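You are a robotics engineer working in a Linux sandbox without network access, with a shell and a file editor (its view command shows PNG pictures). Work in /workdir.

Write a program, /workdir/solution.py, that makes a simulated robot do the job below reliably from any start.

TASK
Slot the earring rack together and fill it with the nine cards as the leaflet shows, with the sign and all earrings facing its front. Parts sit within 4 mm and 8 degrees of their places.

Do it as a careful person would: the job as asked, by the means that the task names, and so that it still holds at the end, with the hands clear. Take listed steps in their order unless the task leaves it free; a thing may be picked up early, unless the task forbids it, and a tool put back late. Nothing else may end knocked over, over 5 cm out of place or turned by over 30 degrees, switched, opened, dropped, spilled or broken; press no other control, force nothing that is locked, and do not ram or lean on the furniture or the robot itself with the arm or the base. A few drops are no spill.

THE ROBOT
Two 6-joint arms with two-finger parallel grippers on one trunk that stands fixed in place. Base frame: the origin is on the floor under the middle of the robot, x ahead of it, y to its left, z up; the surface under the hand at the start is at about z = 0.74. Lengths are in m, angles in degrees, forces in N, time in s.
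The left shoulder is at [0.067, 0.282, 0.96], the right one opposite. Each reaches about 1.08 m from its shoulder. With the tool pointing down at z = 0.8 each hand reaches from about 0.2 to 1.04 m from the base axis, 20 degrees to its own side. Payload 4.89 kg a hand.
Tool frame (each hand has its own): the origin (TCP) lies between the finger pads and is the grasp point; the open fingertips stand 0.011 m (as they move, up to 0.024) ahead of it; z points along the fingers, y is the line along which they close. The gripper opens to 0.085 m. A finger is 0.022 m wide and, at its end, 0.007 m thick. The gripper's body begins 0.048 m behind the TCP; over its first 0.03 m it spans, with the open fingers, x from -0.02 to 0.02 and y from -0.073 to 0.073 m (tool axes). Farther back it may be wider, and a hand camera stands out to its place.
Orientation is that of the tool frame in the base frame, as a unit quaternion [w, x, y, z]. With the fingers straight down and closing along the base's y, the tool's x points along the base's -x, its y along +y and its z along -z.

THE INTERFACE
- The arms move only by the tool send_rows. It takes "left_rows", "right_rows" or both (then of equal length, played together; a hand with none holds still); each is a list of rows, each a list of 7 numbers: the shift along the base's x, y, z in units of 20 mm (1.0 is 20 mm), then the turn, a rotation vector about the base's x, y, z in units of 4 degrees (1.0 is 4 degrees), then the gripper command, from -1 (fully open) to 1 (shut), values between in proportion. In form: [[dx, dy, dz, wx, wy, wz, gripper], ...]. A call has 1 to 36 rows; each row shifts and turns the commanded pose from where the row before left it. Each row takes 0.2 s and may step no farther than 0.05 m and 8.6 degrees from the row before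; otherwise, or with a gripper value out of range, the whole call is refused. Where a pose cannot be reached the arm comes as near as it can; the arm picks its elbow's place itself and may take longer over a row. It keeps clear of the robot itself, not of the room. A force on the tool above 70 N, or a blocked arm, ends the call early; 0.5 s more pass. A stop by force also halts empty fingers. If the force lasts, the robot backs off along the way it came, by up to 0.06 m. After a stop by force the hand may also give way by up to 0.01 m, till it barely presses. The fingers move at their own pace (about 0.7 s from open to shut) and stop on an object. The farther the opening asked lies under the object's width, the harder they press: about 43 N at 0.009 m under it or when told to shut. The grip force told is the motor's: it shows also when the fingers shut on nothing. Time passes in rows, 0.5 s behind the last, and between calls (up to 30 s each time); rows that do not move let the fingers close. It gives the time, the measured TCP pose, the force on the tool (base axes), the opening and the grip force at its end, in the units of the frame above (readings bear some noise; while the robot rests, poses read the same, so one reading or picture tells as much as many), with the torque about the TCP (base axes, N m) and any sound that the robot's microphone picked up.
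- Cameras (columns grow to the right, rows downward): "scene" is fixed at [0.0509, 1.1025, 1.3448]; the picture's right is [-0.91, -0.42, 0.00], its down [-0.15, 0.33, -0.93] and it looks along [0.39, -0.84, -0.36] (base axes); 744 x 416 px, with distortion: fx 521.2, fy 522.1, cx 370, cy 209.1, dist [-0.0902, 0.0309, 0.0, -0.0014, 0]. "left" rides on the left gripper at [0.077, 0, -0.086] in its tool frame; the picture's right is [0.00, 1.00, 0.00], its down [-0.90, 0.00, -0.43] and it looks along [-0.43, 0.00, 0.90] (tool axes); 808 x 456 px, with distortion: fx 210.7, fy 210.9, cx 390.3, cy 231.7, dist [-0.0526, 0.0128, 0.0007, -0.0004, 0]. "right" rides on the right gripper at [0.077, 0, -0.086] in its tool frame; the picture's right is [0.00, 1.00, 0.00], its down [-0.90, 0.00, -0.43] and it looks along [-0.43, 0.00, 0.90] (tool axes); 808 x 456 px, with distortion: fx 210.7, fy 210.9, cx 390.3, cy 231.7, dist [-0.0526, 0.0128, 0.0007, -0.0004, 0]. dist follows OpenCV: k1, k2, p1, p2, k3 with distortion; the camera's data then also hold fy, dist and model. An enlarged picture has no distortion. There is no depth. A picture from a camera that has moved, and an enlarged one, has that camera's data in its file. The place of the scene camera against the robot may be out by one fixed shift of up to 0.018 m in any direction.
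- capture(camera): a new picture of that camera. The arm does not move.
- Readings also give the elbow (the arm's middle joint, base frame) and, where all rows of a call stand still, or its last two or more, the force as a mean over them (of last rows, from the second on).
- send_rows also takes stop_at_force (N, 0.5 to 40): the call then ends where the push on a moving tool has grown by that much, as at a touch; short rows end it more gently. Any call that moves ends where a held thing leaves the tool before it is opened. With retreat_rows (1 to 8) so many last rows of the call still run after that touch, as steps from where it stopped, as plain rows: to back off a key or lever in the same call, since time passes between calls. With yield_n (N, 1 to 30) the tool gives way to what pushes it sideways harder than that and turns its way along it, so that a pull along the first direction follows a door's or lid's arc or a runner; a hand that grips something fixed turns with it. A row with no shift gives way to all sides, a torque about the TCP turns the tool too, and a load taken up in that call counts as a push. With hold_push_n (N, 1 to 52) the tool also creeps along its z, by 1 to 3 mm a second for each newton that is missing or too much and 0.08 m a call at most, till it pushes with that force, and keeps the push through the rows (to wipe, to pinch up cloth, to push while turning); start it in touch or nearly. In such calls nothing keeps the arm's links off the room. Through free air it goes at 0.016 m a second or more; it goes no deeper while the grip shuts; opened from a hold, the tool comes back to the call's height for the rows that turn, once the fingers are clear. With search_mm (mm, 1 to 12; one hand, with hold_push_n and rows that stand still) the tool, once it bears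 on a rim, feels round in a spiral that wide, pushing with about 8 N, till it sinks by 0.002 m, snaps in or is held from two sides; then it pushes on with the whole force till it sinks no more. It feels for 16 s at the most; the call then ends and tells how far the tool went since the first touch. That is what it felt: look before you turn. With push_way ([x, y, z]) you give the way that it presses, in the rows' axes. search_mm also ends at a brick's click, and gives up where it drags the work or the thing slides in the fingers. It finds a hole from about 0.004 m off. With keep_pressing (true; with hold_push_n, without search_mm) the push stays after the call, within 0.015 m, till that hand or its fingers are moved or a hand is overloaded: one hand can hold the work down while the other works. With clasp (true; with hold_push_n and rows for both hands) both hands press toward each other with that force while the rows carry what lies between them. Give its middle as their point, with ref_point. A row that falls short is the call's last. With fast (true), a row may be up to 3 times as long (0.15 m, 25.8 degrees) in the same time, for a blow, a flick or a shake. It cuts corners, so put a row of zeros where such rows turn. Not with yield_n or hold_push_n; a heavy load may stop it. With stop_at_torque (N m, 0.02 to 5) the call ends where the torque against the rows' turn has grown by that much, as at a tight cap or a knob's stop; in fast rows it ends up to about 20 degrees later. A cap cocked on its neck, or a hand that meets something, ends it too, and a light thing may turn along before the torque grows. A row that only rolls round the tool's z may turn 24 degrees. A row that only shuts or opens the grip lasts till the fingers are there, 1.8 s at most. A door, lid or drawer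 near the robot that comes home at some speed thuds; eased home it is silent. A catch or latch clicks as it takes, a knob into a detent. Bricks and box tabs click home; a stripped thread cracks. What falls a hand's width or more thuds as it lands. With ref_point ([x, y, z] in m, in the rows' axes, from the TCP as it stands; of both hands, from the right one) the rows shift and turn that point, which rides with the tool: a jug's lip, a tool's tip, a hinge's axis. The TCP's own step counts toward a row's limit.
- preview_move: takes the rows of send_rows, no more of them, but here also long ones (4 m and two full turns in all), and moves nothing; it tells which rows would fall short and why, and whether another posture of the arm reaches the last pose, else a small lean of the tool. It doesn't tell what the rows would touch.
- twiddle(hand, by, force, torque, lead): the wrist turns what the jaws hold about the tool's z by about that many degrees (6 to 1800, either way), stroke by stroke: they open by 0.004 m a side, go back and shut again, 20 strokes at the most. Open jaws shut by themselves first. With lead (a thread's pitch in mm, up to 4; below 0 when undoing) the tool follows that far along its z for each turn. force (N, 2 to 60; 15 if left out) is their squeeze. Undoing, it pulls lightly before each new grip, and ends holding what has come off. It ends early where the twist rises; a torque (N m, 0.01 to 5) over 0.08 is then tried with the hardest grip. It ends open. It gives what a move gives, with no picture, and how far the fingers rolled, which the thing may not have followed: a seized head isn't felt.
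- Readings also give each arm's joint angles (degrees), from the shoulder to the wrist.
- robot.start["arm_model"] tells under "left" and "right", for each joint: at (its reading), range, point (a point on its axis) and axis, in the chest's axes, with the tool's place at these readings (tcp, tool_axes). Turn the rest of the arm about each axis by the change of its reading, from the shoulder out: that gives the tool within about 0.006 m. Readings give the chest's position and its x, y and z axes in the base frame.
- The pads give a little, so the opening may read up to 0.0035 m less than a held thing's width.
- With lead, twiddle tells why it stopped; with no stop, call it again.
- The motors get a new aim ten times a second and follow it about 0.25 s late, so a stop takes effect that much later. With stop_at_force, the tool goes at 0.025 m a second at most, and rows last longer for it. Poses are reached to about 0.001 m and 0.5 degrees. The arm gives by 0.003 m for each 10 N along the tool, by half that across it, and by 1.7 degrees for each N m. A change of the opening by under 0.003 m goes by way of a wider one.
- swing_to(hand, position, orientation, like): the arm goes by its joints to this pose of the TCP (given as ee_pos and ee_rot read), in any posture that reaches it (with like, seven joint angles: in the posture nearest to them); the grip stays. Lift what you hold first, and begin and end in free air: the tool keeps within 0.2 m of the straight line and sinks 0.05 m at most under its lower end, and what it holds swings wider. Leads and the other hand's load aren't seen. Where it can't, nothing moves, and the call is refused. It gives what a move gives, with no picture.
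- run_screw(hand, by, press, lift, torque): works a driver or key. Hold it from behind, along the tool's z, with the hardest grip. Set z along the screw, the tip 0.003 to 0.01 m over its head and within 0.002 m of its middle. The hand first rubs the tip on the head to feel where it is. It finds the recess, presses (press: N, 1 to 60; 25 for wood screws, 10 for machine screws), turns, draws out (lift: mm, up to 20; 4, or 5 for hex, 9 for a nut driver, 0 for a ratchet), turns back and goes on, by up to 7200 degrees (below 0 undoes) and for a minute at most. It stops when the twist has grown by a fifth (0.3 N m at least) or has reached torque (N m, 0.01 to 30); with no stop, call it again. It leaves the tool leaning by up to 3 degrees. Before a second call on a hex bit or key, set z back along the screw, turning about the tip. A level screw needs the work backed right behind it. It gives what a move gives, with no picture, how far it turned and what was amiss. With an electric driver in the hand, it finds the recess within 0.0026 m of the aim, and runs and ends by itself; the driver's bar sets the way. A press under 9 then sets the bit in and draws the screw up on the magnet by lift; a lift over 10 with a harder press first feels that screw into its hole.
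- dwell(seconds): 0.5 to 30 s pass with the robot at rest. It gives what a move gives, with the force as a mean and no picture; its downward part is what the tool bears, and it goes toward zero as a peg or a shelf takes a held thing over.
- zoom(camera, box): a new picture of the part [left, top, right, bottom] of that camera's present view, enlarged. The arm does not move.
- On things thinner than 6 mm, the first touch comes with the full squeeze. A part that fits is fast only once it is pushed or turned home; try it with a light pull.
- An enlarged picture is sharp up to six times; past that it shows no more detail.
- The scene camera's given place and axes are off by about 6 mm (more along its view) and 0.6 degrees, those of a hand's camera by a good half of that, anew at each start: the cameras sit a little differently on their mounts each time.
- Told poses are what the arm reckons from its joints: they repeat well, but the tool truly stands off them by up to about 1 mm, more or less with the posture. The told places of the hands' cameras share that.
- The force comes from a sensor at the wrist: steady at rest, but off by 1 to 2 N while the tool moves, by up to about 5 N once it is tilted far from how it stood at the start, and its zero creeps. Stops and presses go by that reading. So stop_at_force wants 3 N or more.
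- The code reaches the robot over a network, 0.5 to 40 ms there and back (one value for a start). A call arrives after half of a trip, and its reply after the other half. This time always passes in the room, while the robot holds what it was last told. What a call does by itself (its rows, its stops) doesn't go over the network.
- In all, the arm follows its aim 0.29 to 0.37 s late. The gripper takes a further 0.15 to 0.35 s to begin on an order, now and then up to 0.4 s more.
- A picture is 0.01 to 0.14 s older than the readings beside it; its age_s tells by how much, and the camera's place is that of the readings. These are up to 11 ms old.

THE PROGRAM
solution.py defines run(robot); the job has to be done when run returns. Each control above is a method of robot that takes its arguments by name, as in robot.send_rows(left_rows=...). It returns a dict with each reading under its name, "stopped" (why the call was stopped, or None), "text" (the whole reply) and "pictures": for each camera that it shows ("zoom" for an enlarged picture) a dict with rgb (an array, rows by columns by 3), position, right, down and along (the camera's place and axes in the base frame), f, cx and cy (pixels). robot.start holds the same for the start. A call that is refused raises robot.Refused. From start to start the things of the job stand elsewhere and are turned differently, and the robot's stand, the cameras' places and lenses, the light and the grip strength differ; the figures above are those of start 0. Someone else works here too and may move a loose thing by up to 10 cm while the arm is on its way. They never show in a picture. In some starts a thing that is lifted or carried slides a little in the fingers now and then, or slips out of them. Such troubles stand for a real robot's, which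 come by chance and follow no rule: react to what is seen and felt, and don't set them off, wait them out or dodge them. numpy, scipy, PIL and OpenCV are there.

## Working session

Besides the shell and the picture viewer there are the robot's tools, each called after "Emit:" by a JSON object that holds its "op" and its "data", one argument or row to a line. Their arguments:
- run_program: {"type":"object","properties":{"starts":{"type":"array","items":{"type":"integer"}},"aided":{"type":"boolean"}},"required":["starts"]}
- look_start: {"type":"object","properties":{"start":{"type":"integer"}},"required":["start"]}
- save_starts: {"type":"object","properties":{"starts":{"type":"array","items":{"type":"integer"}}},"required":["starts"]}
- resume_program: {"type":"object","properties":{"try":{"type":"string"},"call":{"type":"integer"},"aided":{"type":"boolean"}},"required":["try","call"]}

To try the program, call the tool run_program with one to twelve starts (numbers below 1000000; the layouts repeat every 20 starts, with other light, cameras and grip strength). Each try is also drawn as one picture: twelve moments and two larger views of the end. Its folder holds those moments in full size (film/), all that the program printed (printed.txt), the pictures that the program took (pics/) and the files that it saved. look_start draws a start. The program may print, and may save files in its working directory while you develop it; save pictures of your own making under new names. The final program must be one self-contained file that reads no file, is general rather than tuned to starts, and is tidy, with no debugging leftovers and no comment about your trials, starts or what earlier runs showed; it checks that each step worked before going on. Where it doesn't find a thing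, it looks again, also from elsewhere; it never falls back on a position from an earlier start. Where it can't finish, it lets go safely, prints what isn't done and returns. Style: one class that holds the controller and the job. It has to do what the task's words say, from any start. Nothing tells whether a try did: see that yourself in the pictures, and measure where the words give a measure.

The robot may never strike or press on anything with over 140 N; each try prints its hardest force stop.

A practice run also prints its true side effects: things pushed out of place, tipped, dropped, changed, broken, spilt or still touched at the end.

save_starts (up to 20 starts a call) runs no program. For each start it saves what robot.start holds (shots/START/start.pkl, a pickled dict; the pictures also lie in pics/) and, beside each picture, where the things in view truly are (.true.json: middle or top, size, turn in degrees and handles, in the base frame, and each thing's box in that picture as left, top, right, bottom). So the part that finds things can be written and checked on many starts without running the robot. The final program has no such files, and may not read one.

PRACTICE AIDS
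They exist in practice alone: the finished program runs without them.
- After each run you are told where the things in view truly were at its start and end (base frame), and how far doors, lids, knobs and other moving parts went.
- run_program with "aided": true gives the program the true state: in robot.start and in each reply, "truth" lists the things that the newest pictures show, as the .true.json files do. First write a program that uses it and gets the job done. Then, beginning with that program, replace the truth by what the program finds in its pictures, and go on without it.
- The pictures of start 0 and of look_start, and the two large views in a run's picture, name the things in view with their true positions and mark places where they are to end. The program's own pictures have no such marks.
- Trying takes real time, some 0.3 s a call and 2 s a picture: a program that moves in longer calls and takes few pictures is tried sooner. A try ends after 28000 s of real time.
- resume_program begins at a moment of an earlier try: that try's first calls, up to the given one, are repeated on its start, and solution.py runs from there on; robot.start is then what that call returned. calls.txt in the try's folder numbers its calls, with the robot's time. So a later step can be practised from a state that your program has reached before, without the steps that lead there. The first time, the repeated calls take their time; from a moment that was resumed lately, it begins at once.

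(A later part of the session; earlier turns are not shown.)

```bash
cd /workdir && cat src/p2_find.py && cat src/p3_stock.py
```

```text
    # ------------------------------------------------------------------ finding things by their colours

    def colours_at(self, views, points, screens=()):
        """The colours, against the table's, that these points show in these pictures."""
        found = []
        for view in views:
            columns, rows = np.rint(self.project(view, points[self.in_sight(view, points, screens)])[0]).astype(int).T
            found.append(view.colours[rows, columns] - self.table_colour[view.hand])
        return np.concatenate(found)

    def note_table(self, views):
        """Takes the table's colour from the cooler half of what one hand's pictures show of it."""
        hand = views[0].hand
        self.table_colour[hand] = np.zeros(3, np.float32)
        found = self.colours_at(views, grid(range(400, 900, 10), range(-400, 300, 10), [TABLE]))
        self.table_colour[hand] = np.median(found[found[:, 0] < np.percentile(found[:, 0], 70)], axis=0)

    def wall(self, views, lines):
        """Of these lines on the table, from near to far, a point of the one along which it meets a wall."""
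        shades = [self.colours_at(views, line)[:, 2] for line in lines]
        profile = np.array([np.median(shade) if len(shade) > 5 else np.nan for shade in shades])
        crease = np.nan_to_num(np.minimum(profile[:-8], profile[8:]) - profile[4:-4])
        return lines[3 + crease.argmax() if crease.max() > 0.1 else 0][0]

    def tint_images(self, view, tints):
        """How well each pixel fits each colour, and last where the hand leaves the view free."""
        free = np.isinf(self.depth_image(view, self.loads(view))).astype(np.float32)
        colours = view.colours - self.table_colour[view.hand]
        images = []
        for tint in tints:
            low, high = np.array(TINTS[tint], np.float32).T
            inside = np.minimum(colours - low, high - colours) / np.float32([0.1, 0.04, 0.3])
            images.append(np.clip(inside.min(axis=2) + 0.5, 0, 1) * free)
        return [*images, free]

    def candidates(self, views, thing, centre, radius, yaws, count):
        """The likeliest poses of a thing with all that stands in it, within a square on the table, by their colours."""
        cell, group = 4.0, self.group(thing)
        rest = shift(z=thing.pose[2, 3]) @ inv(upright(thing.pose)) @ thing.pose
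        probes = [(tint, weight / sum(other.kind == member.kind for other in group),
                   carry(rest @ inv(thing.pose) @ member.pose, points))
                  for member in group for tint, weight, points in PROBES[member.kind] if member is thing or weight > 0]
        border = int(max(np.linalg.norm(points[:, :2], axis=1).max() for _, _, points in probes) / cell) + 2
        size = 2 * int(radius / cell) + 1
        corner = np.array(centre[:2]) - cell * (size // 2)
        tints = sorted({tint for tint, _, _ in probes})
        images = [self.tint_images(view, tints) for view in views]
        maps = {}
        for z in {round(z) for _, _, points in probes for z in points[:, 2]}:
            plane = np.array([[cell, 0, corner[0] - cell * border], [0, cell, corner[1] - cell * border], [0, 0, z], [0, 0, 1]])
            total = 0
            for view, layers in zip(views, images):
                warp = np.array([[view.f, 0, view.centre[0]], [0, view.f, view.centre[1]], [0, 0, 1]]) @ (inv(self.eye(view)) @ plane)[:3]
                cells = np.arange(size + 2 * border)
                ahead = warp[2, 0] * cells + warp[2, 1] * cells[:, None] + warp[2, 2] > 30
                total += ahead * np.float32([cv2.warpPerspective(layer, warp, ahead.shape, flags=cv2.INTER_LINEAR | cv2.WARP_INVERSE_MAP)
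                                             for layer in layers])
            maps[z] = dict(zip(tints, total[:-1] / (total[-1] + 0.1)))
        best, best_yaw = np.full((size, size), -9, np.float32), np.zeros((size, size))
        for yaw in yaws:
            score = np.zeros((size, size), np.float32)
            for tint, weight, points in probes:
                for x, y, z in carry(turn(z=yaw), points):
                    column, row = border + round(x / cell), border + round(y / cell)
                    score += weight / len(points) * maps[round(z)][tint][row:row + size, column:column + size]
            best_yaw[score > best] = yaw
            best = np.maximum(best, score)
        places = corner + cell * np.dstack(np.meshgrid(np.arange(size), np.arange(size)))
        extent = np.abs(carry(rest, corners(thing.model))[:, :2]).max(axis=0)
        found = []
        while len(found) < count and best.max() > 0.4:
            peak = np.unravel_index(best.argmax(), best.shape)
            pose = shift(*places[peak]) @ turn(z=best_yaw[peak])
            found.append(pose @ rest)
            offsets = np.abs((places - places[peak]) @ pose[:2, :2])
            alike = np.abs((best_yaw - best_yaw[peak] + 90) % 180 - 90) < 20
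            best[np.all(offsets < extent + 8, axis=2) | alike & np.all(offsets < 2 * extent, axis=2)] = -9
        return found

    def search(self, views, thing, centre, radius, yaws, count=1):
        """Up to count poses for a thing: found by its colours, and borne out by its edges."""
        fits = [self.fit(views, self.group_model(thing), pose, (6, 6, 0.3, 0.05, 0.05, 3), (9, 9, 0, 0, 0, 5), frame=upright(pose))
                for pose in self.candidates(views, thing, centre, radius, yaws, count + 1)]
        return [fit.pose for fit in sorted(fits, key=lambda fit: -fit.match)[:count] if fit.match > 0.46]

    # ------------------------------------------------------------------ finding a part that may lie in any way

    def clues(self, view, part):
        """What a picture shows of a part: the distances to edges that nothing else explains, by direction, and to its colours."""
        screens = self.obstacles(part)
        edges = cv2.Canny(*(np.int16(np.clip(30 * slope / view.grain, -20000, 20000)) for slope in view.slopes), 120, 220, L2gradient=True) > 0
        known = np.zeros(edges.shape, np.uint8)
        points = along_edges(joined(screens), 20000)[0]
        columns, rows = np.rint(self.project(view, points[self.in_sight(view, points, screens)])[0]).astype(int).T
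        known[rows, columns] = 1
        scale = view.f / (self.eye(view)[2, 3] - TABLE)
        depth = self.depth_image(view, screens)
        edges &= (cv2.dilate(known, np.ones((2 * int(scale) + 3,) * 2)) == 0) & (depth > 120)
        edges &= np.isinf(depth) | (depth < self.depth_image(view, [screen for screen in screens if screen[0] is MODELS["leaflet"]]))
        slope_u, slope_v = view.slopes
        doubled = np.arctan2(np.sum(-2 * slope_u * slope_v, axis=2), np.sum(slope_v ** 2 - slope_u ** 2, axis=2))
        masks = [~edges | (np.cos(doubled - 2 * np.pi * k / DIRECTIONS) < np.cos(0.6)) for k in range(DIRECTIONS)]
        tinted = self.tint_images(view, [part.name if part.kind == "card" else "any wood"])[0] > 0.4
        masks.append(~tinted & ~vivid(view.colours - self.table_colour[view.hand]))
        distances = [cv2.distanceTransform(mask.astype(np.uint8), cv2.DIST_L2, 3) / scale for mask in masks]
        return SimpleNamespace(view=view, depth=depth, distances=distances, scale=scale)

    def likeness(self, clue, model, poses, slack):
        """How well a model at each of these poses lies on a picture's new edges, within slack, and on its own colours."""
        near = [np.maximum(1 - distance / slack, 0) for distance in clue.distances]
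        layers = [layer - cv2.blur(layer, (int(8 * slack * clue.scale) | 1,) * 2) for layer in near[:-1]] + [2 * near[-1] - 2]
        layers, depth = (np.pad(images, ((0, 0), (1, 1), (1, 1))) for images in (np.float32(layers), clue.depth[None]))
        points, ways = along_edges(model, int(10 + 70 / slack))
        points = np.r_[points, within_boxes(model, 8)]
        view, scores = clue.view, []
        for some in np.array_split(poses, len(poses) // 4000 + 1):
            chunk = np.float32(inv(self.eye(view))[:3]) @ some
            x, y, z = chunk.transpose(1, 0, 2) @ np.float32(np.c_[points, np.ones(len(points))].T)
            dx, dy, dz = chunk[..., :3].transpose(1, 0, 2) @ np.float32(ways.T)
            x, y, count = x / np.maximum(z, 1), y / np.maximum(z, 1), len(ways)
            layer = np.full(x.shape, DIRECTIONS)
            layer[:, :count] = np.rint(np.arctan2(dy - y[:, :count] * dz, dx - x[:, :count] * dz) * (DIRECTIONS / np.pi)).astype(int) % DIRECTIONS
            columns, rows = (np.clip(np.float32(view.f) * a + np.float32(centre + 1.5), 0, size - 1).astype(int)
                             for a, centre, size in zip((x, y), view.centre, depth.shape[:0:-1]))
            evidence = np.where(z < depth[0, rows, columns] + slack, layers[layer, rows, columns], -0.008 * slack)
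            scores.append(evidence[:, :count].mean(axis=1) + evidence[:, count:].mean(axis=1))
        return np.concatenate(scores)

    def hunt(self, views, part, centre, radius, guesses):
        """The likeliest poses of a part round a place, with their scores: many are drawn by lot, the good ones improved."""
        lot, count = self.lot, 400000
        clues = [self.clues(view, part) for view in views]
        pivot, half = shift(*middle(part.model)), extent(part.model)
        model = joined([(part.model, inv(pivot))])
        poses = np.tile(np.eye(4, dtype=np.float32), (count, 1, 1))
        for chunk in np.split(poses, 20):
            leans = np.c_[lot.uniform(-180, 180, len(chunk)), np.maximum(lot.uniform(-50, 90, len(chunk)), 0)]
            chunk[:, :3, :3] = Rotation.from_euler("ZX", leans, degrees=True).as_matrix() @ lot.choice(CUBE_TURNS, len(chunk))[:, :3, :3]
        poses[:, :2, 3] = centre[:2] + lot.uniform(-radius, radius, (count, 2))
        poses[:, 2, 3] = TABLE + np.abs(poses[:, 2, :3]) @ half + lot.choice([4, 4, 24, 110], count) * lot.uniform(0, 1, count)
        poses[:200] = lot.choice(guesses, 200) @ pivot
        levers = np.sqrt(np.sum(half ** 2) - half ** 2)
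        for slack, kept, tries in ((10, count, 1), (8, 8000, 16), (6, 3000, 30), (4.5, 1000, 60), (3.5, 400, 80), (2.5, 200, 120), (2, 100, 150)):
            steps = np.tile(np.eye(4, dtype=np.float32), (tries, 1, 1))
            spread = slack * np.linspace(0, 1, tries)[:, None] * lot.normal(size=(tries, 6))
            steps[:, :3, 3], steps[:, :3, :3] = 0.7 * spread[:, :3], Rotation.from_rotvec(spread[:, 3:] / levers).as_matrix()
            trials = (poses[:kept, None] @ steps).reshape(-1, 4, 4)
            trials[:, 2, 3] = np.maximum(trials[:, 2, 3], TABLE - 2 + np.abs(trials[:, 2, :3]) @ half)
            scores = sum(self.likeness(clue, model, trials, slack) for clue in clues).reshape(-1, tries) / len(views)
            order = np.argsort(-scores.max(axis=1))
            poses, scores = trials[order * tries + scores.argmax(axis=1)[order]], scores.max(axis=1)[order]
        apart = [k for k in range(len(poses)) if np.all(np.linalg.norm(poses[:k, :3, 3] - poses[k, :3, 3], axis=1) > 3)]
        return [(to_pose(to_six(poses[k])) @ inv(pivot), scores[k]) for k in apart[:6]]

    def facing(self, views, part, pose):
        """From 1 if the colours of a part's front show where this pose puts them to -1 if not; 0 if they are hidden."""
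        found = self.colours_at(views, carry(pose, KINDS[part.kind].marks), [(part.model, pose), *self.obstacles(part)])
        return np.sum(2 * vivid(found) - 1) / max(len(found), 10)

    def best_turn(self, views, part, pose, former, trust):
        """Of the ways to turn a part over within its outline, the fit that its edges, its colours and its former pose bear out best."""
        pivot, half = shift(*middle(part.model)), extent(part.model)
        turns = [pose @ pivot @ way @ inv(pivot) for way in CUBE_TURNS if np.allclose(np.abs(way[:3, :3]) @ half, half, atol=1)]
        fits = [self.fit(views, part.model, turned, (1, 1, 1, 2, 2, 2), None, self.obstacles(part), pose @ pivot) for turned in turns]
        most = max(fit.samples for fit in fits) + 1
        merits = [(fit.match - 0.4) * fit.samples / most + 0.3 * self.facing(views, part, fit.pose)
                  + trust * np.sum(fit.pose[:3, :3] * former[:3, :3]) for fit in fits]
        self.note("TURNS", np.array(merits), np.array([fit.match for fit in fits]))
        return fits[int(np.argmax(merits))]

    # ------------------------------------------------------------------ what is on the table

    def add(self, kind, pose, host=None):
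        thing = SimpleNamespace(kind=kind, name=kind, model=MODELS[kind], pose=pose, host=host,
                                grasp=None, held=None, origin=None, seat=None, astray=False, sure=True, trail=[])
        self.things.append(thing)
        return thing

    def group(self, thing):
        """A thing with all that stands in it."""
        return [thing, *(other for other in self.things if other.host is thing)]

    def group_model(self, thing):
        return joined([(member.model, inv(thing.pose) @ member.pose) for member in self.group(thing)])

    def shift_group(self, thing, pose):
        motion = pose @ inv(thing.pose)
        for member in self.group(thing):
            member.pose = motion @ member.pose

    def loads(self, view):
        """What the hands hold in this picture, as pairs of a model and its pose."""
        return [(part.model, view.tools[hand] @ part.held) for hand, part in self.load.items() if part is not None]

    def refit(self, views, thing, spread, search=None):
        """Brings the pose of a thing, and of all that stands in it, up to date; tells whether it was seen."""
        screens = self.obstacles(*self.group(thing)) + self.loads(views[0])
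        fit = self.fit(views, self.group_model(thing), thing.pose, spread, search, screens, shift(*thing.pose[:3, 3]))
        if fit.match > 0.45:
            self.shift_group(thing, fit.pose)
        return fit.match > 0.45

    def survey(self, stations):
        """Pictures from well above the table, by each hand from its own side."""
        views = []
        for hand, side in SIDE.items():
            for x, y, yaw, tilt in stations:
                self.travel(hand, pointing(x, side * y, 1080, side * yaw, tilt))
                views.append(self.picture(hand))
            self.park(hand)
        return views

    @staticmethod
    def looking(target, yaw, tilt, distance):
        """The pose of a hand whose camera looks at a point from this side and this far."""
        pose = pointing(0, 0, 0, yaw, tilt)
        return shift(*(target - distance * (pose @ turn(y=-19))[:3, 2] - (pose @ CAMERA)[:3, 3])) @ pose

    def vantage(self, hand, target, yaw, tilt, distance):
        """Brings the hand's camera to look at a point from this side, or tells that it cannot."""
        for scale in (1.0, 1.15, 1.3, 1.5):
            goal = self.looking(target, yaw, tilt, scale * distance)
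            if self.reaches(hand, goal) and self.room(hand, [goal], self.outline(hand), self.scenery()) > 20:
                return self.make_way(hand, goal)
        return False

    def views_round(self, target, radius):
        """Pictures of a place from above and from all sides, by the nearer hand or else by the other."""
        views = []
        for hand in sorted(SIDE, key=lambda hand: -SIDE[hand] * target[1]):
            for yaw, tilt in ((0, 15), (-90, 15), (0, -19), (0, -50), (90, -50), (90, 15), (45, 15), (-45, 15)):
                if len(views) < 5 and self.vantage(hand, target, SIDE[hand] * yaw, tilt, 190 + radius):
                    views.append(self.picture(hand, target + radius * grid((-1, 1), (-1, 1), (-0.3, 0.3))))
        if not views:
            raise Setback("no hand can look at the place")
        for thing in self.things:
            if thing.host is None and not thing.astray and thing.kind != "leaflet":
                self.refit(views, thing, (3, 3, 0.7, 0.1, 0.1, 1.5), (5, 5, 0, 0, 0, 2))
        return views

    def take_stock(self):
        """Finds everything on the table, looking from more places as long as something is missing."""
        views = self.survey([(540, 250, 0, 0), (780, 250, 0, 5), (650, 100, 90, 0)])
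        for hand in SIDE:
            self.note_table([view for view in views if view.hand == hand])
        ahead = self.wall(views, [grid([x], range(0, 400, 10), [TABLE]) for x in range(930, 1300, 5)])[0]
        right = self.wall(views, [grid(range(350, 720, 10), [y], [TABLE]) for y in range(-545, -850, -5)])[1]
        self.corner = corner_shape(ahead, right)
        missing = {}
        for kind, (count, height, part, places) in STOCK.items():
            missing[kind] = [self.add(kind, shift(z=TABLE + height)) for _ in range(count)]
            for place in places:
                self.add(part, shift(z=TABLE + height) @ shift(*place), missing[kind][0])
        for stations in ([], [(430, 120, 0, 0), (660, 60, 0, 10)], [(620, 330, -60, 0), (760, 150, 50, 5)]):
            views += self.survey(stations) if missing else []
            for kind, things in list(missing.items()):
                yaws = range(0, 360 if kind in ("panel holder", "leaflet") else 180, 3)
                poses = self.search(views, things[0], (700, -30), 520, yaws, len(things))
                if len(poses) == len(things):
                    for thing, pose in zip(missing.pop(kind), poses):
                        self.shift_group(thing, pose)
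        if missing:
            raise Setback("not found: " + ", ".join(missing))
        self.base = self.things[0]
        for hand in SIDE:
            self.calibrate(hand)
        for thing in self.things:
            if thing.host is None and thing.kind not in ("base", "leaflet"):
                self.refit(views, thing, (6, 6, 0.3, 0.05, 0.05, 3), (6, 6, 0, 0, 0, 3))
        self.read_sign()
        self.read_cards()

    def find_again(self, hand, thing):
        """Looks from above, and from more and more sides, for a thing that has been moved."""
        views, centre, yaw = [], thing.pose[:3, 3], heading(thing.pose)
        others = [other for other in self.things if other is not thing and other.kind == thing.kind and other.host is None]
        for swing in (0, 60, -60, 120, -120):
            if not self.vantage(hand, centre, swing - SIDE[hand] * 15, 0 if swing else 10, 400):
                continue
            views.append(self.picture(hand, centre + rectangle(230, 230, 0)))
            poses = self.search(views, thing, centre, 140, yaw + np.arange(-60, 61, 3), 1 + len(others))
            poses = [pose for pose in poses if all(np.linalg.norm((pose - other.pose)[:3, 3]) > 20 for other in others)]
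            if poses:
                return self.shift_group(thing, min(poses, key=lambda pose: np.linalg.norm(pose[:3, 3] - centre)))
        raise Setback("the %s was not found again" % thing.name)

    def locate(self, part, seats):
        """Finds a part that has gone astray: back in its holder, in a seat, or in wider and wider circles round where it was lost."""
        pivot, screens = shift(*middle(part.model)), self.obstacles(part)
        holder, home = part.origin
        rests = [holder.pose @ home] * (holder is not part) + [self.base.pose @ seat for seat in seats]
        centre, size = np.r_[(part.pose @ pivot)[:2, 3], TABLE + 35], np.linalg.norm(extent(part.model))
        finds = []
        for radius in (75, 150, 260):
            views = self.views_round(centre, radius + 0.7 * size)
            found = [(score, self.fit(views, part.model, pose, (3, 3, 3, 4, 4, 4), None, screens, pose @ pivot))
                     for pose, score in self.hunt(views, part, centre, radius, [part.pose, *rests])]
            found += [(0.35, self.fit(views, part.model, pose, (1, 1, 2, 3, 2, 1), None, screens, pose))
                      for pose in rests if not len(KINDS[part.kind].marks) or self.facing(views, part, pose) > 0.3]
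            finds += [((fit.match > 0.55) * (score + fit.match * fit.samples / (fit.samples + 30)), fit, views) for score, fit in found]
            merit, fit, views = max(finds, key=lambda find: find[0])
            self.note("HUNT", part.name, [(round(float(a), 2), round(float(b.match), 2), (b.pose @ pivot)[:3, 3].round()) for a, b in sorted(found, key=lambda p: -p[0] - p[1].match)[:3]], merit)
            if merit > 0.88:
                break
        if merit < 0.72:
            raise Setback("the %s was not found again" % part.name)
        part.pose, part.astray = self.best_turn(views, part, fit.pose, part.pose, 0.002).pose, False
        self.settle(views, part)
        part.sure = part.pose[2, 2] > 0.97 and (part.kind != "card" or self.facing(views, part, part.pose) > 0.3)
        part.host = holder if holder is not part and np.linalg.norm((part.pose - holder.pose @ home)[:3, 3]) < 12 and part.sure else None
        self.note("LOCATE", part.name, (part.pose @ pivot)[:3, 3], "y", part.pose[:3, 1], "z", part.pose[:3, 2], part.sure, part.host is not None)

    def settle(self, views, part):
        """Makes the pose of a part that lies flat on the table or on a holder exactly level."""
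        pivot = shift(*middle(part.model))
        up = max(part.pose[:3, :3].T * np.sign(part.pose[2, :3])[:, None], key=lambda axis: axis[2])
        level = shift(*(part.pose @ pivot)[:3, 3]) @ turn(*np.degrees(np.cross(up, [0, 0, 1])))
        level = level @ shift(*-(part.pose @ pivot)[:3, 3]) @ part.pose
        height = min(carry(level, corners(part.model))[:, 2].min() - TABLE - np.array([0, 16]), key=abs)
        if up[2] > np.cos(np.radians(min(6, 150 / extent(part.model).max()))) and abs(height) < 3.5:
            part.pose = shift(z=-height) @ level
            self.refit(views, part, (3, 3, 0.01, 0.01, 0.01, 3))

    def front_first(self, views, pose):
        """The base's pose, turned so that its brass plate lies at the front."""
        strip = grid(range(-24, 25, 4), [-72], [12])
        plain = np.median(self.colours_at(views, carry(pose, strip + [0, 40, 0])), axis=0)
        poses = [pose, pose @ turn(z=180)]
        contrasts = [np.linalg.norm((self.colours_at(views, carry(p, np.r_[strip - [0, 2, 0], strip + [0, 2, 0]])) - plain)
                                    * [1, 3, 1], axis=1).mean() for p in poses]
        return poses[int(np.argmax(contrasts))]

    def calibrate(self, hand):
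        """Finds how the hand's camera sits on its mount, from pictures of the base taken from several sides."""
        for _ in range(3):
            views = []
            for yaw, tilt in ((0, 0), (0, -25), (90, -25), (90, 5), (-90, 5), (-90, -25), (0, 25), (45, 10), (-45, 10)):
                if len(views) < 6 and self.vantage(hand, self.base.pose[:3, 3], SIDE[hand] * yaw, tilt, 320):
                    views.append(self.picture(hand, carry(self.base.pose, corners(BASE)), 12))
            agreeing = [self.solve_mount(hand, views, search) for search in ((11, 11, 14, 0, 0, 0), (4, 4, 4, 0, 0, 0), None)]
            if agreeing[-1] >= max(len(views) - 1, 4):
                self.base.pose = self.front_first(views, self.base.pose)
                return
            self.find_again(hand, self.base)
        raise Setback("the camera of the %s hand could not be calibrated" % hand)

    def solve_mount(self, hand, views, search):
        """Sets the camera's mount and the base's pose so that these pictures agree; tells how many of them do."""
        sightings = []
        for view in views:
            fit = self.fit([view], BASE, self.base.pose, (8, 8, 8, 1, 1, 3), search, self.obstacles(self.base))
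            scatter = 4 * np.linalg.inv(fit.information + 1e-3 * np.eye(6)) + np.diag([0.4] * 3 + [0.04] * 3) ** 2
            if fit.match > 0.5:
                sightings.append((view.told, inv(self.eye(view)) @ fit.pose, np.linalg.cholesky(np.linalg.inv(scatter)).T))

        def base_at(x):
            return shift(x[6], x[7], TABLE + 6 + x[8]) @ turn(z=x[9])

        def residuals(x):
            misses = [weight @ to_six(inv(told @ to_pose(x[:6]) @ seen) @ base_at(x)) for told, seen, weight in sightings]
            return np.concatenate([x[:3] / 5, x[3:6] / 0.35, x[8:9], *misses])

        if len(sightings) < 3:
            return 0
        start = np.r_[to_six(self.mount[hand]), self.base.pose[:2, 3], 0, heading(self.base.pose)]
        solution = least_squares(residuals, start, loss="soft_l1", f_scale=1.5)
        self.mount[hand], self.base.pose = to_pose(solution.x[:6]), base_at(solution.x)
        return int(np.sum(np.abs(solution.fun[7:]).reshape(-1, 6).max(axis=1) < 4))

    def face_view(self, thing, tilt, distance):
        """A picture of a holder with its parts from the side nearer to the robot, which becomes its front."""
        if thing.pose[:2, 1] @ thing.pose[:2, 3] < 0:
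            for member in self.group(thing):
                member.pose = member.pose @ turn(z=180)
        for swing in (0, 20, -20):
            for hand in sorted(SIDE, key=lambda hand: -SIDE[hand] * thing.pose[1, 3]):
                if self.vantage(hand, thing.pose[:3, 3] + [0, 0, 30], heading(thing.pose) + 90 + swing, tilt, distance):
                    view = self.picture(hand, carry(thing.pose, corners(self.group_model(thing))))
                    if self.refit([view], thing, (4, 4, 0.3, 0.05, 0.05, 2), (6, 6, 0, 0, 0, 3)):
                        return view
                    self.find_again(hand, thing)
                    break
        raise Setback("the %s could not be seen" % thing.name)

    def read_sign(self):
        """Tells the sign's green front from its plain back."""
        sign = next(thing for thing in self.things if thing.kind == "sign")
        view = self.face_view(sign.host, 25, 260)
        face = self.colours_at([view], carry(sign.pose, grid(range(-88, 89, 8), [-2], (20, 30, 40))))
        if np.median(face[:, 0] - 2 * face[:, 1]) > 0.1:
            sign.pose = sign.pose @ turn(z=180)

    def read_cards(self):
        """Tells the cards' colours, and on which side their earrings hang."""
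        cards = [thing for thing in self.things if thing.kind == "card"]
        view = self.face_view(cards[0].host, 14, 240)
        plain = []
        for card in cards:
            plain.append(np.median(self.colours_at([view], carry(card.pose, grid(range(-18, 19, 3), [-1], (52, 55, 58)))), axis=0))
            drops = self.colours_at([view], carry(card.pose, grid((-11, -10, -9, 9, 10, 11), [-4], range(24, 32))))
            if np.percentile(np.linalg.norm((drops - plain[-1]) * [1, 2, 0], axis=1), 70) < 0.4:
                card.pose = card.pose @ turn(z=180)
            card.pose = card.pose @ SAG
        self.refit([view], cards[0].host, (3, 3, 0.3, 0.05, 0.05, 1), (3, 3, 0, 0, 0, 0))
        order = sorted(range(9), key=lambda k: plain[k][2] + plain[k][0])
        order[3:] = sorted(order[3:], key=lambda k: plain[k][0])
        for rank, k in enumerate(order):
            cards[k].name = ("black", "white", "brown")[rank // 3] + " card"
```

```bash
cd /workdir && sed -n 1,300p src/p4_job.py
```

```text
    # ------------------------------------------------------------------ taking a part

    @staticmethod
    def backed(pose, length):
        """A tool pose drawn back and up in the plane between its fingers."""
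        return shift(*(length * unit([0, 0, 1] - pose[2, 1] * pose[:3, 1]))) @ pose

    def fits_hand(self, hand, pose, opening, rise, scenery):
        """Whether the hand has room at this pose, and on the way up from it."""
        poses = [self.backed(pose, length) for length in np.linspace(0, rise, 5)]
        return all(self.reaches(hand, pose) for pose in poses) and self.room(hand, poses, hand_shape(opening), scenery) > 2.5

    def strain(self, hand, pose):
        """How unhandy a pose is: far on the other arm's side, at a stretch, or with the wrist wound up."""
        span = self.posture(hand, pose[:3, 3], pose[:3, 2]).span
        return max(-SIDE[hand] * pose[1, 3], 0) / 40 + max(span - 770, 0) / 12 + max(abs(self.roll(hand, pose)) - 140, 0) / 10

    def distrust(self, hand, grasp):
        """A cost for what has already gone wrong with this hand and this grasp."""
        return sum(3 + 12 * (tried is grasp) for side, tried in self.failed if side == hand)

    def can_take(self, hand, part, grasp):
        """Whether a hand can get to a part, and round it with its fingertips just clear of what the part rests on."""
        pose, lift = stance(part.pose) @ grasp.pose, KINDS[part.kind].lift
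        return (self.fits_hand(hand, shift(z=2.5) @ pose, grasp.opening, lift, self.scenery(part))
                and self.accessible(hand, self.backed(pose, lift), hand_shape(grasp.opening)))

    def fits_seat(self, hand, part, grip, width, seat):
        """Whether a hand that holds a part at this pose has room to put it into this seat from above."""
        return grip[2, 2] < -0.5 and abs(grip[2, 1]) < 0.1 and self.fits_hand(
            hand, self.base.pose @ seat @ grip, width + RELEASE, KINDS[part.kind].depth + HOVER, self.scenery(part))

    def can_deliver(self, hand, part, grip, width, seat, start):
        """Whether a hand that holds a part at this pose can bring it from start to its seat, and get away."""
        scenery = self.scenery(part)
        hover = shift(z=KINDS[part.kind].depth + HOVER) @ self.base.pose @ seat @ grip
        laden = joined([(hand_shape(width), shift()), (part.model, inv(grip))])
        filled = joined([(scenery, shift()), (part.model, self.base.pose @ seat)])
        return (self.fits_seat(hand, part, grip, width, seat) and self.route(hand, start, hover, laden, scenery)
                and self.route(hand, hover, self.parking(hand), hand_shape(width + RELEASE), filled))

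    def plan(self, parts, seats):
        """The handiest way for one hand to bring one of these parts to one of these seats: hand, part and grasp."""
        kind = KINDS[parts[0].kind]
        options = []
        for hand, part, grasp, seat in itertools.product(SIDE, parts, kind.grasps, seats):
            strains = (self.strain(hand, shift(z=kind.lift) @ pose @ grasp.pose) for pose in (stance(part.pose), self.base.pose @ seat))
            options.append((grasp.cost + sum(strains) + self.distrust(hand, grasp), hand, part, grasp, seat))
        for _, hand, part, grasp, seat in sorted(options, key=lambda option: option[0]):
            lifted = shift(z=kind.lift) @ stance(part.pose) @ grasp.pose
            if (lifted[2, 2] < -0.5 and gap(joined([(hand_shape(50), grasp.pose)]), part.model) > 3
                    and self.fits_seat(hand, part, grasp.pose, grasp.width, seat) and self.can_take(hand, part, grasp)
                    and self.can_deliver(hand, part, grasp.pose, grasp.width, seat, lifted)):
                return hand, part, grasp
        return None

    def plan_pinch(self, part):
        """The handiest way to get hold of a part in any way at all: hand, part and grasp."""
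        options = []
        for hand, grasp in itertools.product(SIDE, KINDS[part.kind].pinches):
            pose = part.pose @ grasp.pose
            if pose[2, 2] < -0.55 and self.distrust(hand, grasp) < 6:
                options.append((grasp.cost + 10 * pose[2, 2] + self.strain(hand, pose) + self.distrust(hand, grasp), hand, grasp))
        return next(((hand, part, grasp) for _, hand, grasp in sorted(options, key=lambda option: option[0])
                     if self.can_take(hand, part, grasp)), None)

    def grip(self, hand, part, grasp):
        """Shuts the fingers on a part, and takes it for the hand's load if they hold it."""
        self.set_jaws(hand, grasp.shut)
        if not self.holds(hand, grasp) or self.opening(hand) > grasp.width + 7:
            self.set_jaws(hand, grasp.opening)
            return False
        slip = to_six(inv(self.tool(hand)) @ stance(part.pose) @ grasp.pose) * [1, 0, 1, 0, 1, 0]
        part.grasp, part.held, part.host = grasp, to_pose(slip) @ inv(grasp.pose), None
        self.load[hand], self.load[OTHER[hand]] = part, None
        return True

    def pick(self, hand, part, grasp):
        lift, holder = KINDS[part.kind].lift, part.host or part
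        self.jaws[hand] = grasp.opening
        if not self.make_way(hand, self.backed(stance(part.pose) @ grasp.pose, lift)):
            self.failed.append((hand, grasp))
            raise Setback("the %s hand has no free way" % hand)
        view = self.picture(hand, carry(holder.pose, corners(self.group_model(holder))))
        if not self.refit([view], holder, (3, 3, 0.7, 0.1, 0.1, 1.5), (5, 5, 0, 0, 0, 2)) and holder.origin is None:
            self.find_again(hand, holder)
            raise Setback("the %s was not where it had been" % part.name)
        part.origin = part.origin or (holder, inv(holder.pose) @ part.pose)
        aim = self.corrected(hand, stance(part.pose) @ grasp.pose)
        arrived = self.move(hand, self.backed(aim, lift - 6), aim, speed=7, rest=1, stop_at_force=7)
        arrived = arrived or np.linalg.norm((self.tool(hand) - aim)[:3, 3]) < 2.5
        if arrived and self.grip(hand, part, grasp):
            ways = [shift(z=lift) @ self.aim[hand], self.backed(self.aim[hand], lift)]
            rooms = [self.room(hand, self.between(hand, self.aim[hand], way, 8)[2:], self.outline(hand), self.scenery()) for way in ways]
            if self.move(hand, ways[int(np.argmax(rooms))], speed=12, rest=0, stop_at_force=14):
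                return
            self.let_go(hand, self.tool(hand) @ part.held)
        else:
            self.go(hand, self.backed(aim, lift), speed=15)
        self.failed.append((hand, grasp))
        part.host, part.astray = None, True
        raise Setback("the %s could not be taken" % part.name)

    def let_go(self, hand, pose):
        """Opens the fingers round the held part, which now rests at this pose, and draws them up."""
        part, self.load[hand] = self.load[hand], None
        part.pose = pose
        self.set_jaws(hand, part.grasp.width + RELEASE)
        self.go(hand, self.backed(self.aim[hand], KINDS[part.kind].depth + HOVER), speed=15)

    # ------------------------------------------------------------------ parts that lie where no hand gets hold of them

    @staticmethod
    def tipped(card, side, angle):
        """The pose of a card that lay face down, tipped over its earring towards one side, then over its edge."""
        over_earring, over_edge = shift(16 * side, -5.1), shift(22.5 * side, -0.7)
        return (card @ over_earring @ turn(z=-side * min(angle, SEESAW)) @ inv(over_earring)
                @ over_edge @ turn(z=-side * max(angle - SEESAW, 0)) @ inv(over_edge))

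    def plan_tipping(self, card):
        """For a card that lies face down: the hand that presses one edge down, its poses, and the other's grasp."""
        scenery, shut, options = self.scenery(card), hand_shape(0), []
        for hand, side in itertools.product(SIDE, (1, -1)):
            other, pinchers = OTHER[hand], []
            for grasp in KINDS["card"].edge_pinches:
                goal = self.tipped(card.pose, side, RAISED) @ grasp.pose
                way = [goal, goal @ shift(z=-40), goal @ shift(z=-STAND_OFF), self.withdrawn(goal)]
                if (grasp.pose[0, 2] * side > 0 and self.distrust(other, grasp) < 15
                        and self.room(other, way, hand_shape(grasp.opening), scenery) > 2.5):
                    pinchers.append((grasp, self.swept(other, way, hand_shape(grasp.opening))))
            stages = [self.tipped(card.pose, side, angle) for angle in np.linspace(0, SEESAW, 4)]
            for presser in PRESSERS if pinchers else ():
                tool = turn(z=heading(card.pose) + 90 - 90 * side) @ presser
                corner = min(FINGERTIPS, key=lambda point: carry(tool, point) @ stages[-1][:3, 1])
                presses = [shift(*carry(stage, [19.3 * side, 0.7, 32])) @ tool @ shift(*-corner) for stage in stages]
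                way = [presses[0], shift(z=30) @ presses[0], self.withdrawn(presses[-1])]
                if self.room(hand, way, shut, scenery) > 2.5:
                    space = self.swept(hand, way, shut)
                    options += [(clearance + self.lot.uniform(0, 10) - self.strain(hand, presses[0]),
                                 SimpleNamespace(hand=hand, side=side, presses=presses, grasp=grasp))
                                for grasp, pincher in pinchers if (clearance := min(gap(space, pincher), 10)) > 4]
        return max(options, key=lambda option: option[0])[1] if options else None

    @staticmethod
    def withdrawn(pose):
        return shift(z=30) @ pose @ shift(z=-45)

    def tip_up(self, card, tipping):
        """Presses a face-down card's edge to the table with one hand and takes the rising edge with the other."""
        hand, other, side, grasp, lying = tipping.hand, OTHER[tipping.hand], tipping.side, tipping.grasp, card.pose
        self.jaws[hand], self.jaws[other] = 0, grasp.opening
        self.failed.append((other, grasp))
        self.travel(other, self.tipped(lying, side, RAISED) @ grasp.pose @ shift(z=-STAND_OFF))
        if not self.pass_by(hand, shift(z=30) @ tipping.presses[0]):
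            raise Setback("the %s hand has no free way" % hand)
        points = carry(lying, middle(CARD) + grid(*[(-40, 40)] * 3))
        self.refit([self.picture(hand, points)], card, (2, 2, 0.01, 0.01, 0.01, 1), (4, 4, 0, 0, 0, 2))
        presses = [self.corrected(hand, card.pose @ inv(lying) @ press) for press in tipping.presses]
        card.pose, card.astray, edge = self.tipped(card.pose, side, SEESAW), True, shift(22.5 * side, -0.7, 32)
        self.go(hand, shift(z=4) @ presses[0], speed=8)
        self.move(hand, *presses, shift(z=-5) @ presses[-1], speed=1.2, stop_at_force=3.5)
        fit = self.fit_warily([self.picture(other, points), self.picture(hand, points)], CARD, card.pose, (2, 2, 2, 2, 2, 5),
                              ((5, 5, 0, 0, 0, 12),), self.obstacles(card), card.pose @ edge)
        self.note("TIPPED", fit.match, fit.moved)
        if fit.match > 0.5 and abs(fit.moved[5]) < 7:
            card.pose = fit.pose @ edge @ turn(z=-side * (RAISED - SEESAW) - fit.moved[5]) @ inv(edge)
            goal = self.corrected(other, card.pose @ grasp.pose)
            self.go(other, goal @ shift(z=-35), speed=15)
            card.astray = not (self.move(other, goal, speed=6, stop_at_force=5) and self.grip(other, card, grasp))
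        for arm in (hand, other):
            self.go(arm, self.withdrawn(self.aim[arm]), speed=15)
        if card.astray:
            raise Setback("the %s could not be taken by its raised edge" % card.name)
        self.failed.pop()

    def openness(self, part, places):
        """How far these places on the table lie from all other things, as far as both hands work well there."""
        outlines = along_edges(joined(self.obstacles(part)), 1500)[0][:, :2]
        distances = np.linalg.norm(places[:, None, :2] - outlines, axis=2).min(axis=1)
        stretch = np.max([np.linalg.norm((places - shoulder)[:, :2], axis=1) for shoulder in SHOULDER.values()], axis=0)
        return np.minimum(distances, 130) - 0.6 * np.maximum(stretch - 660, 0) - 5 * np.maximum(400 - places[:, 0], 0)

    def pushes(self, part):
        """Straight pushes towards free table and away from where a part has lain, the best first: where each starts, and its step."""
        centre, others = carry(part.pose, middle(part.model)), joined(self.obstacles(part))
        points, options = carry(part.pose, corners(part.model)) - centre, []
        lying = joined([(part.model, shift(z=3) @ part.pose)])
        heights = [TABLE + height for height in SKIMS] + [centre[2] + rise for rise in (0, 12) if centre[2] > TABLE + 22]
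        for bearing, length in itertools.product(range(0, 360, 15), (25, 55, 90, 130)):
            way = turn(z=bearing)[:3, 0]
            moved = joined([(lying, shift(*(share * length * way))) for share in np.linspace(0.2, 1, 7)])
            merit = (self.openness(part, centre + length * way[None])[0] - 0.1 * length + self.lot.uniform(0, 20)
                     - 150 * (gap(moved, others) < min(gap(lying, others), 0) - 1)
                     - sum(0.4 * max(120 - np.linalg.norm(centre + length * way - place), 0) for place in part.trail))
            for (cost, pusher), height in itertools.product(PUSHERS, heights):
                for nearer, aside in ((0, 0), *self.lot.uniform((-6, -22), (14, 22), (2, 2))):
                    start = shift(*centre[:2], height) @ turn(z=bearing) @ shift((points @ way).min() - 15 + nearer, aside) @ pusher
                    options.append((cost + (height - TABLE) / 2 + 2 * abs(aside) - merit, start, (length + 8) * way))
        return [option[1:] for option in sorted(options, key=lambda option: option[0])]

    def plan_push(self, part):
        """The best push that a hand has room for: the hand, where it starts, and its step."""
        scenery, lying, shut = self.scenery(part), joined([(part.model, part.pose)]), hand_shape(0)
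        for start, step in self.pushes(part):
            if gap(joined([(shut, shift(z=1.5) @ start)]), scenery) < 2.5:
                continue
            path = [shift(*(share * step + [0, 0, 1.5])) @ start for share in np.linspace(0, 1, 9)]
            descent = [shift(z=height) @ path[0] for height in (45, 30, 15, 0)]
            if gap(joined([(shut, pose) for pose in descent]), lying) < 1.5 or gap(joined([(shut, pose) for pose in path]), lying) > -1:
                continue
            for hand in sorted(SIDE, key=lambda hand: self.strain(hand, start)):
                if self.room(hand, path + [shift(z=45) @ pose for pose in path], shut, scenery) > 2.5 and self.accessible(hand, descent[0], shut):
                    return hand, start, step
        raise Setback("no hand gets at the %s" % part.name)

    def nudge(self, part):
        """Pushes a part towards free table with the shut fingertips."""
        hand, start, step = self.plan_push(part)
        self.note("NUDGE", hand, carry(start, [0, 0, 24]), step, "z", start[:3, 2], "y", start[:3, 1])
        self.jaws[hand], self.failed = 0, []
        part.trail.append(carry(part.pose, middle(part.model)))
        self.travel(hand, shift(z=46.5) @ start)
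        start, part.astray = self.corrected(hand, start), True
        self.move(hand, start, speed=7, rest=0, stop_at_force=4)
        if self.tool(hand)[2, 3] < start[2, 3] + 3:
            down = self.aim[hand]
            self.move(hand, shift(*step) @ down, speed=8, rest=0, stop_at_force=5)
            part.pose = shift(*(self.aim[hand] - down)[:3, 3]) @ part.pose
        self.go(hand, shift(*(-3 * unit(step) + [0, 0, 45])) @ self.aim[hand], speed=15)

    # ------------------------------------------------------------------ from one hand to the other

    def meet(self, hand, stations, opening, stand_off):
        """Brings the idle hand before one of these poses in the frame of the other's load; tells which, if any."""
        part, other, count = self.load[hand], OTHER[hand], 30000
        tools = np.tile(np.eye(4), (count, 1, 1))
        tools[:, :3, :3] = Rotation.from_quat(self.lot.normal(size=(count, 4))).as_matrix()
        tools[:, :3, 3] = self.lot.uniform((400, -250, 860), (720, 250, 1100), (count, 3))
        chosen = self.lot.integers(len(stations), size=count)
        seconds = tools @ part.held @ np.array([pose for _, pose in stations])[chosen]
        costs = (np.array([cost for cost, _ in stations])[chosen] / 2 + tools[:, 2, 3] / 100
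                 + 3 * (np.linalg.norm(tools[:, :2, 3] - self.base.pose[:2, 3], axis=1) < 170))
        for side, poses in ((hand, tools), (other, seconds)):
            costs += 8 * (1 + poses[:, 2, 2]) ** 2 + 3 * SIDE[side] * poses[:, 1, 2] - poses[:, 0, 2]
        scenery, self.jaws[other] = self.scenery(), opening

        def roomy(k):
            ways = {side: [poses[k], poses[k] @ shift(z=-stand_off)] for side, poses in ((hand, tools), (other, seconds))}
            return (all(self.reaches(side, pose) for side in SIDE for pose in ways[side])
                    and all(self.room(side, ways[side], self.outline(side), scenery) > 25 for side in SIDE)
                    and all(self.room(side, ways[side], shape([], []), self.swept(rest, ways[rest], self.outline(rest))) > 25
                            for side, rest in OTHER.items()))

        order = sorted(np.argsort(costs)[:1500], key=lambda k: costs[k] + self.strain(hand, tools[k]) + self.strain(other, seconds[k]))
        for k in itertools.islice(filter(roomy, order), 4):
            if self.make_way(hand, tools[k]) and self.pass_by(other, seconds[k] @ shift(z=-stand_off)):
                return chosen[k]
        return None

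    def examine(self, hand):
        """Shows the held part to the other hand's camera, to see how it sits in the fingers and which way round."""
        part, other = self.load[hand], OTHER[hand]
        pivot, size = shift(*middle(part.model)), np.linalg.norm(extent(part.model))
        centre = (part.held @ pivot)[:3, 3]
        sides = [side for side in (1, -1) if side * part.held[1, 1] < 0.5]
        stations = [(abs(slant) / 15, inv(part.held) @ shift(*centre) @ turn(x=-90 * side + slant) @ self.looking(np.zeros(3), yaw, -19, 210 + size))
                    for side in sides for slant in (-25, 0, 25) for yaw in range(0, 360, 30)]
        if self.meet(hand, stations, self.jaws[other], 0) is None:
            raise Setback("the %s could not be shown to the other hand" % part.name)
        tool = self.tool(hand)
        views = [self.picture(side, carry(tool, centre + grid(*[(-size, size)] * 3))) for side in (other, hand)]
        fit = self.fit_warily(views, part.model, tool @ part.held, (4, 1, 5, 1.5, 6, 1.5),
                              ((5, 0, 8, 0, 8, 0), (12, 0, 18, 0, 25, 0)), self.obstacles(), tool @ shift(z=18))
        self.note("EXAMINE", part.name, round(fit.match, 2), fit.moved)
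        fit = self.best_turn(views, part, fit.pose, fit.pose, 0.03)
        if fit.match < 0.5:
            raise Setback("the %s was not made out in the fingers" % part.name)
        part.held = inv(tool) @ fit.pose
        part.sure = part.kind != "card" or self.facing(views, part, fit.pose) > 0.3
        if not part.sure:
            raise Setback("the front of the %s was not seen" % part.name)

    def hand_over(self, hand, seats):
        """Passes the held part to the other hand, if possible in a grasp that can put it into one of these seats."""
        part, other = self.load[hand], OTHER[hand]
        kind, giver = KINDS[part.kind], joined([(hand_shape(part.grasp.width + RELEASE), inv(part.held))])
        free = [grasp for grasp in kind.grasps + kind.pinches if not grasp.shut
                and gap(joined([(hand_shape(grasp.opening), grasp.pose @ shift(z=-length)) for length in (0, 30)]), giver) > 2]
        handy = [grasp for grasp in kind.grasps if any(grasp is some for some in free)
                 and any(self.fits_seat(other, part, grasp.pose, grasp.width, seat) for seat in seats)]
        for options in filter(None, (handy, free)):
            k = self.meet(hand, [(grasp.cost + self.distrust(other, grasp), grasp.pose) for grasp in options], options[0].opening, STAND_OFF)
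            if k is not None:
                break
        else:
            raise Setback("the %s cannot be passed to the other hand" % part.name)
        grasp, tool = options[k], self.tool(hand)
        self.jaws[other] = grasp.opening
        self.go(other, tool @ part.held @ grasp.pose @ shift(z=-45), speed=20)
        view = self.picture(other, carry(tool @ part.held, corners(part.model)), 14)
```

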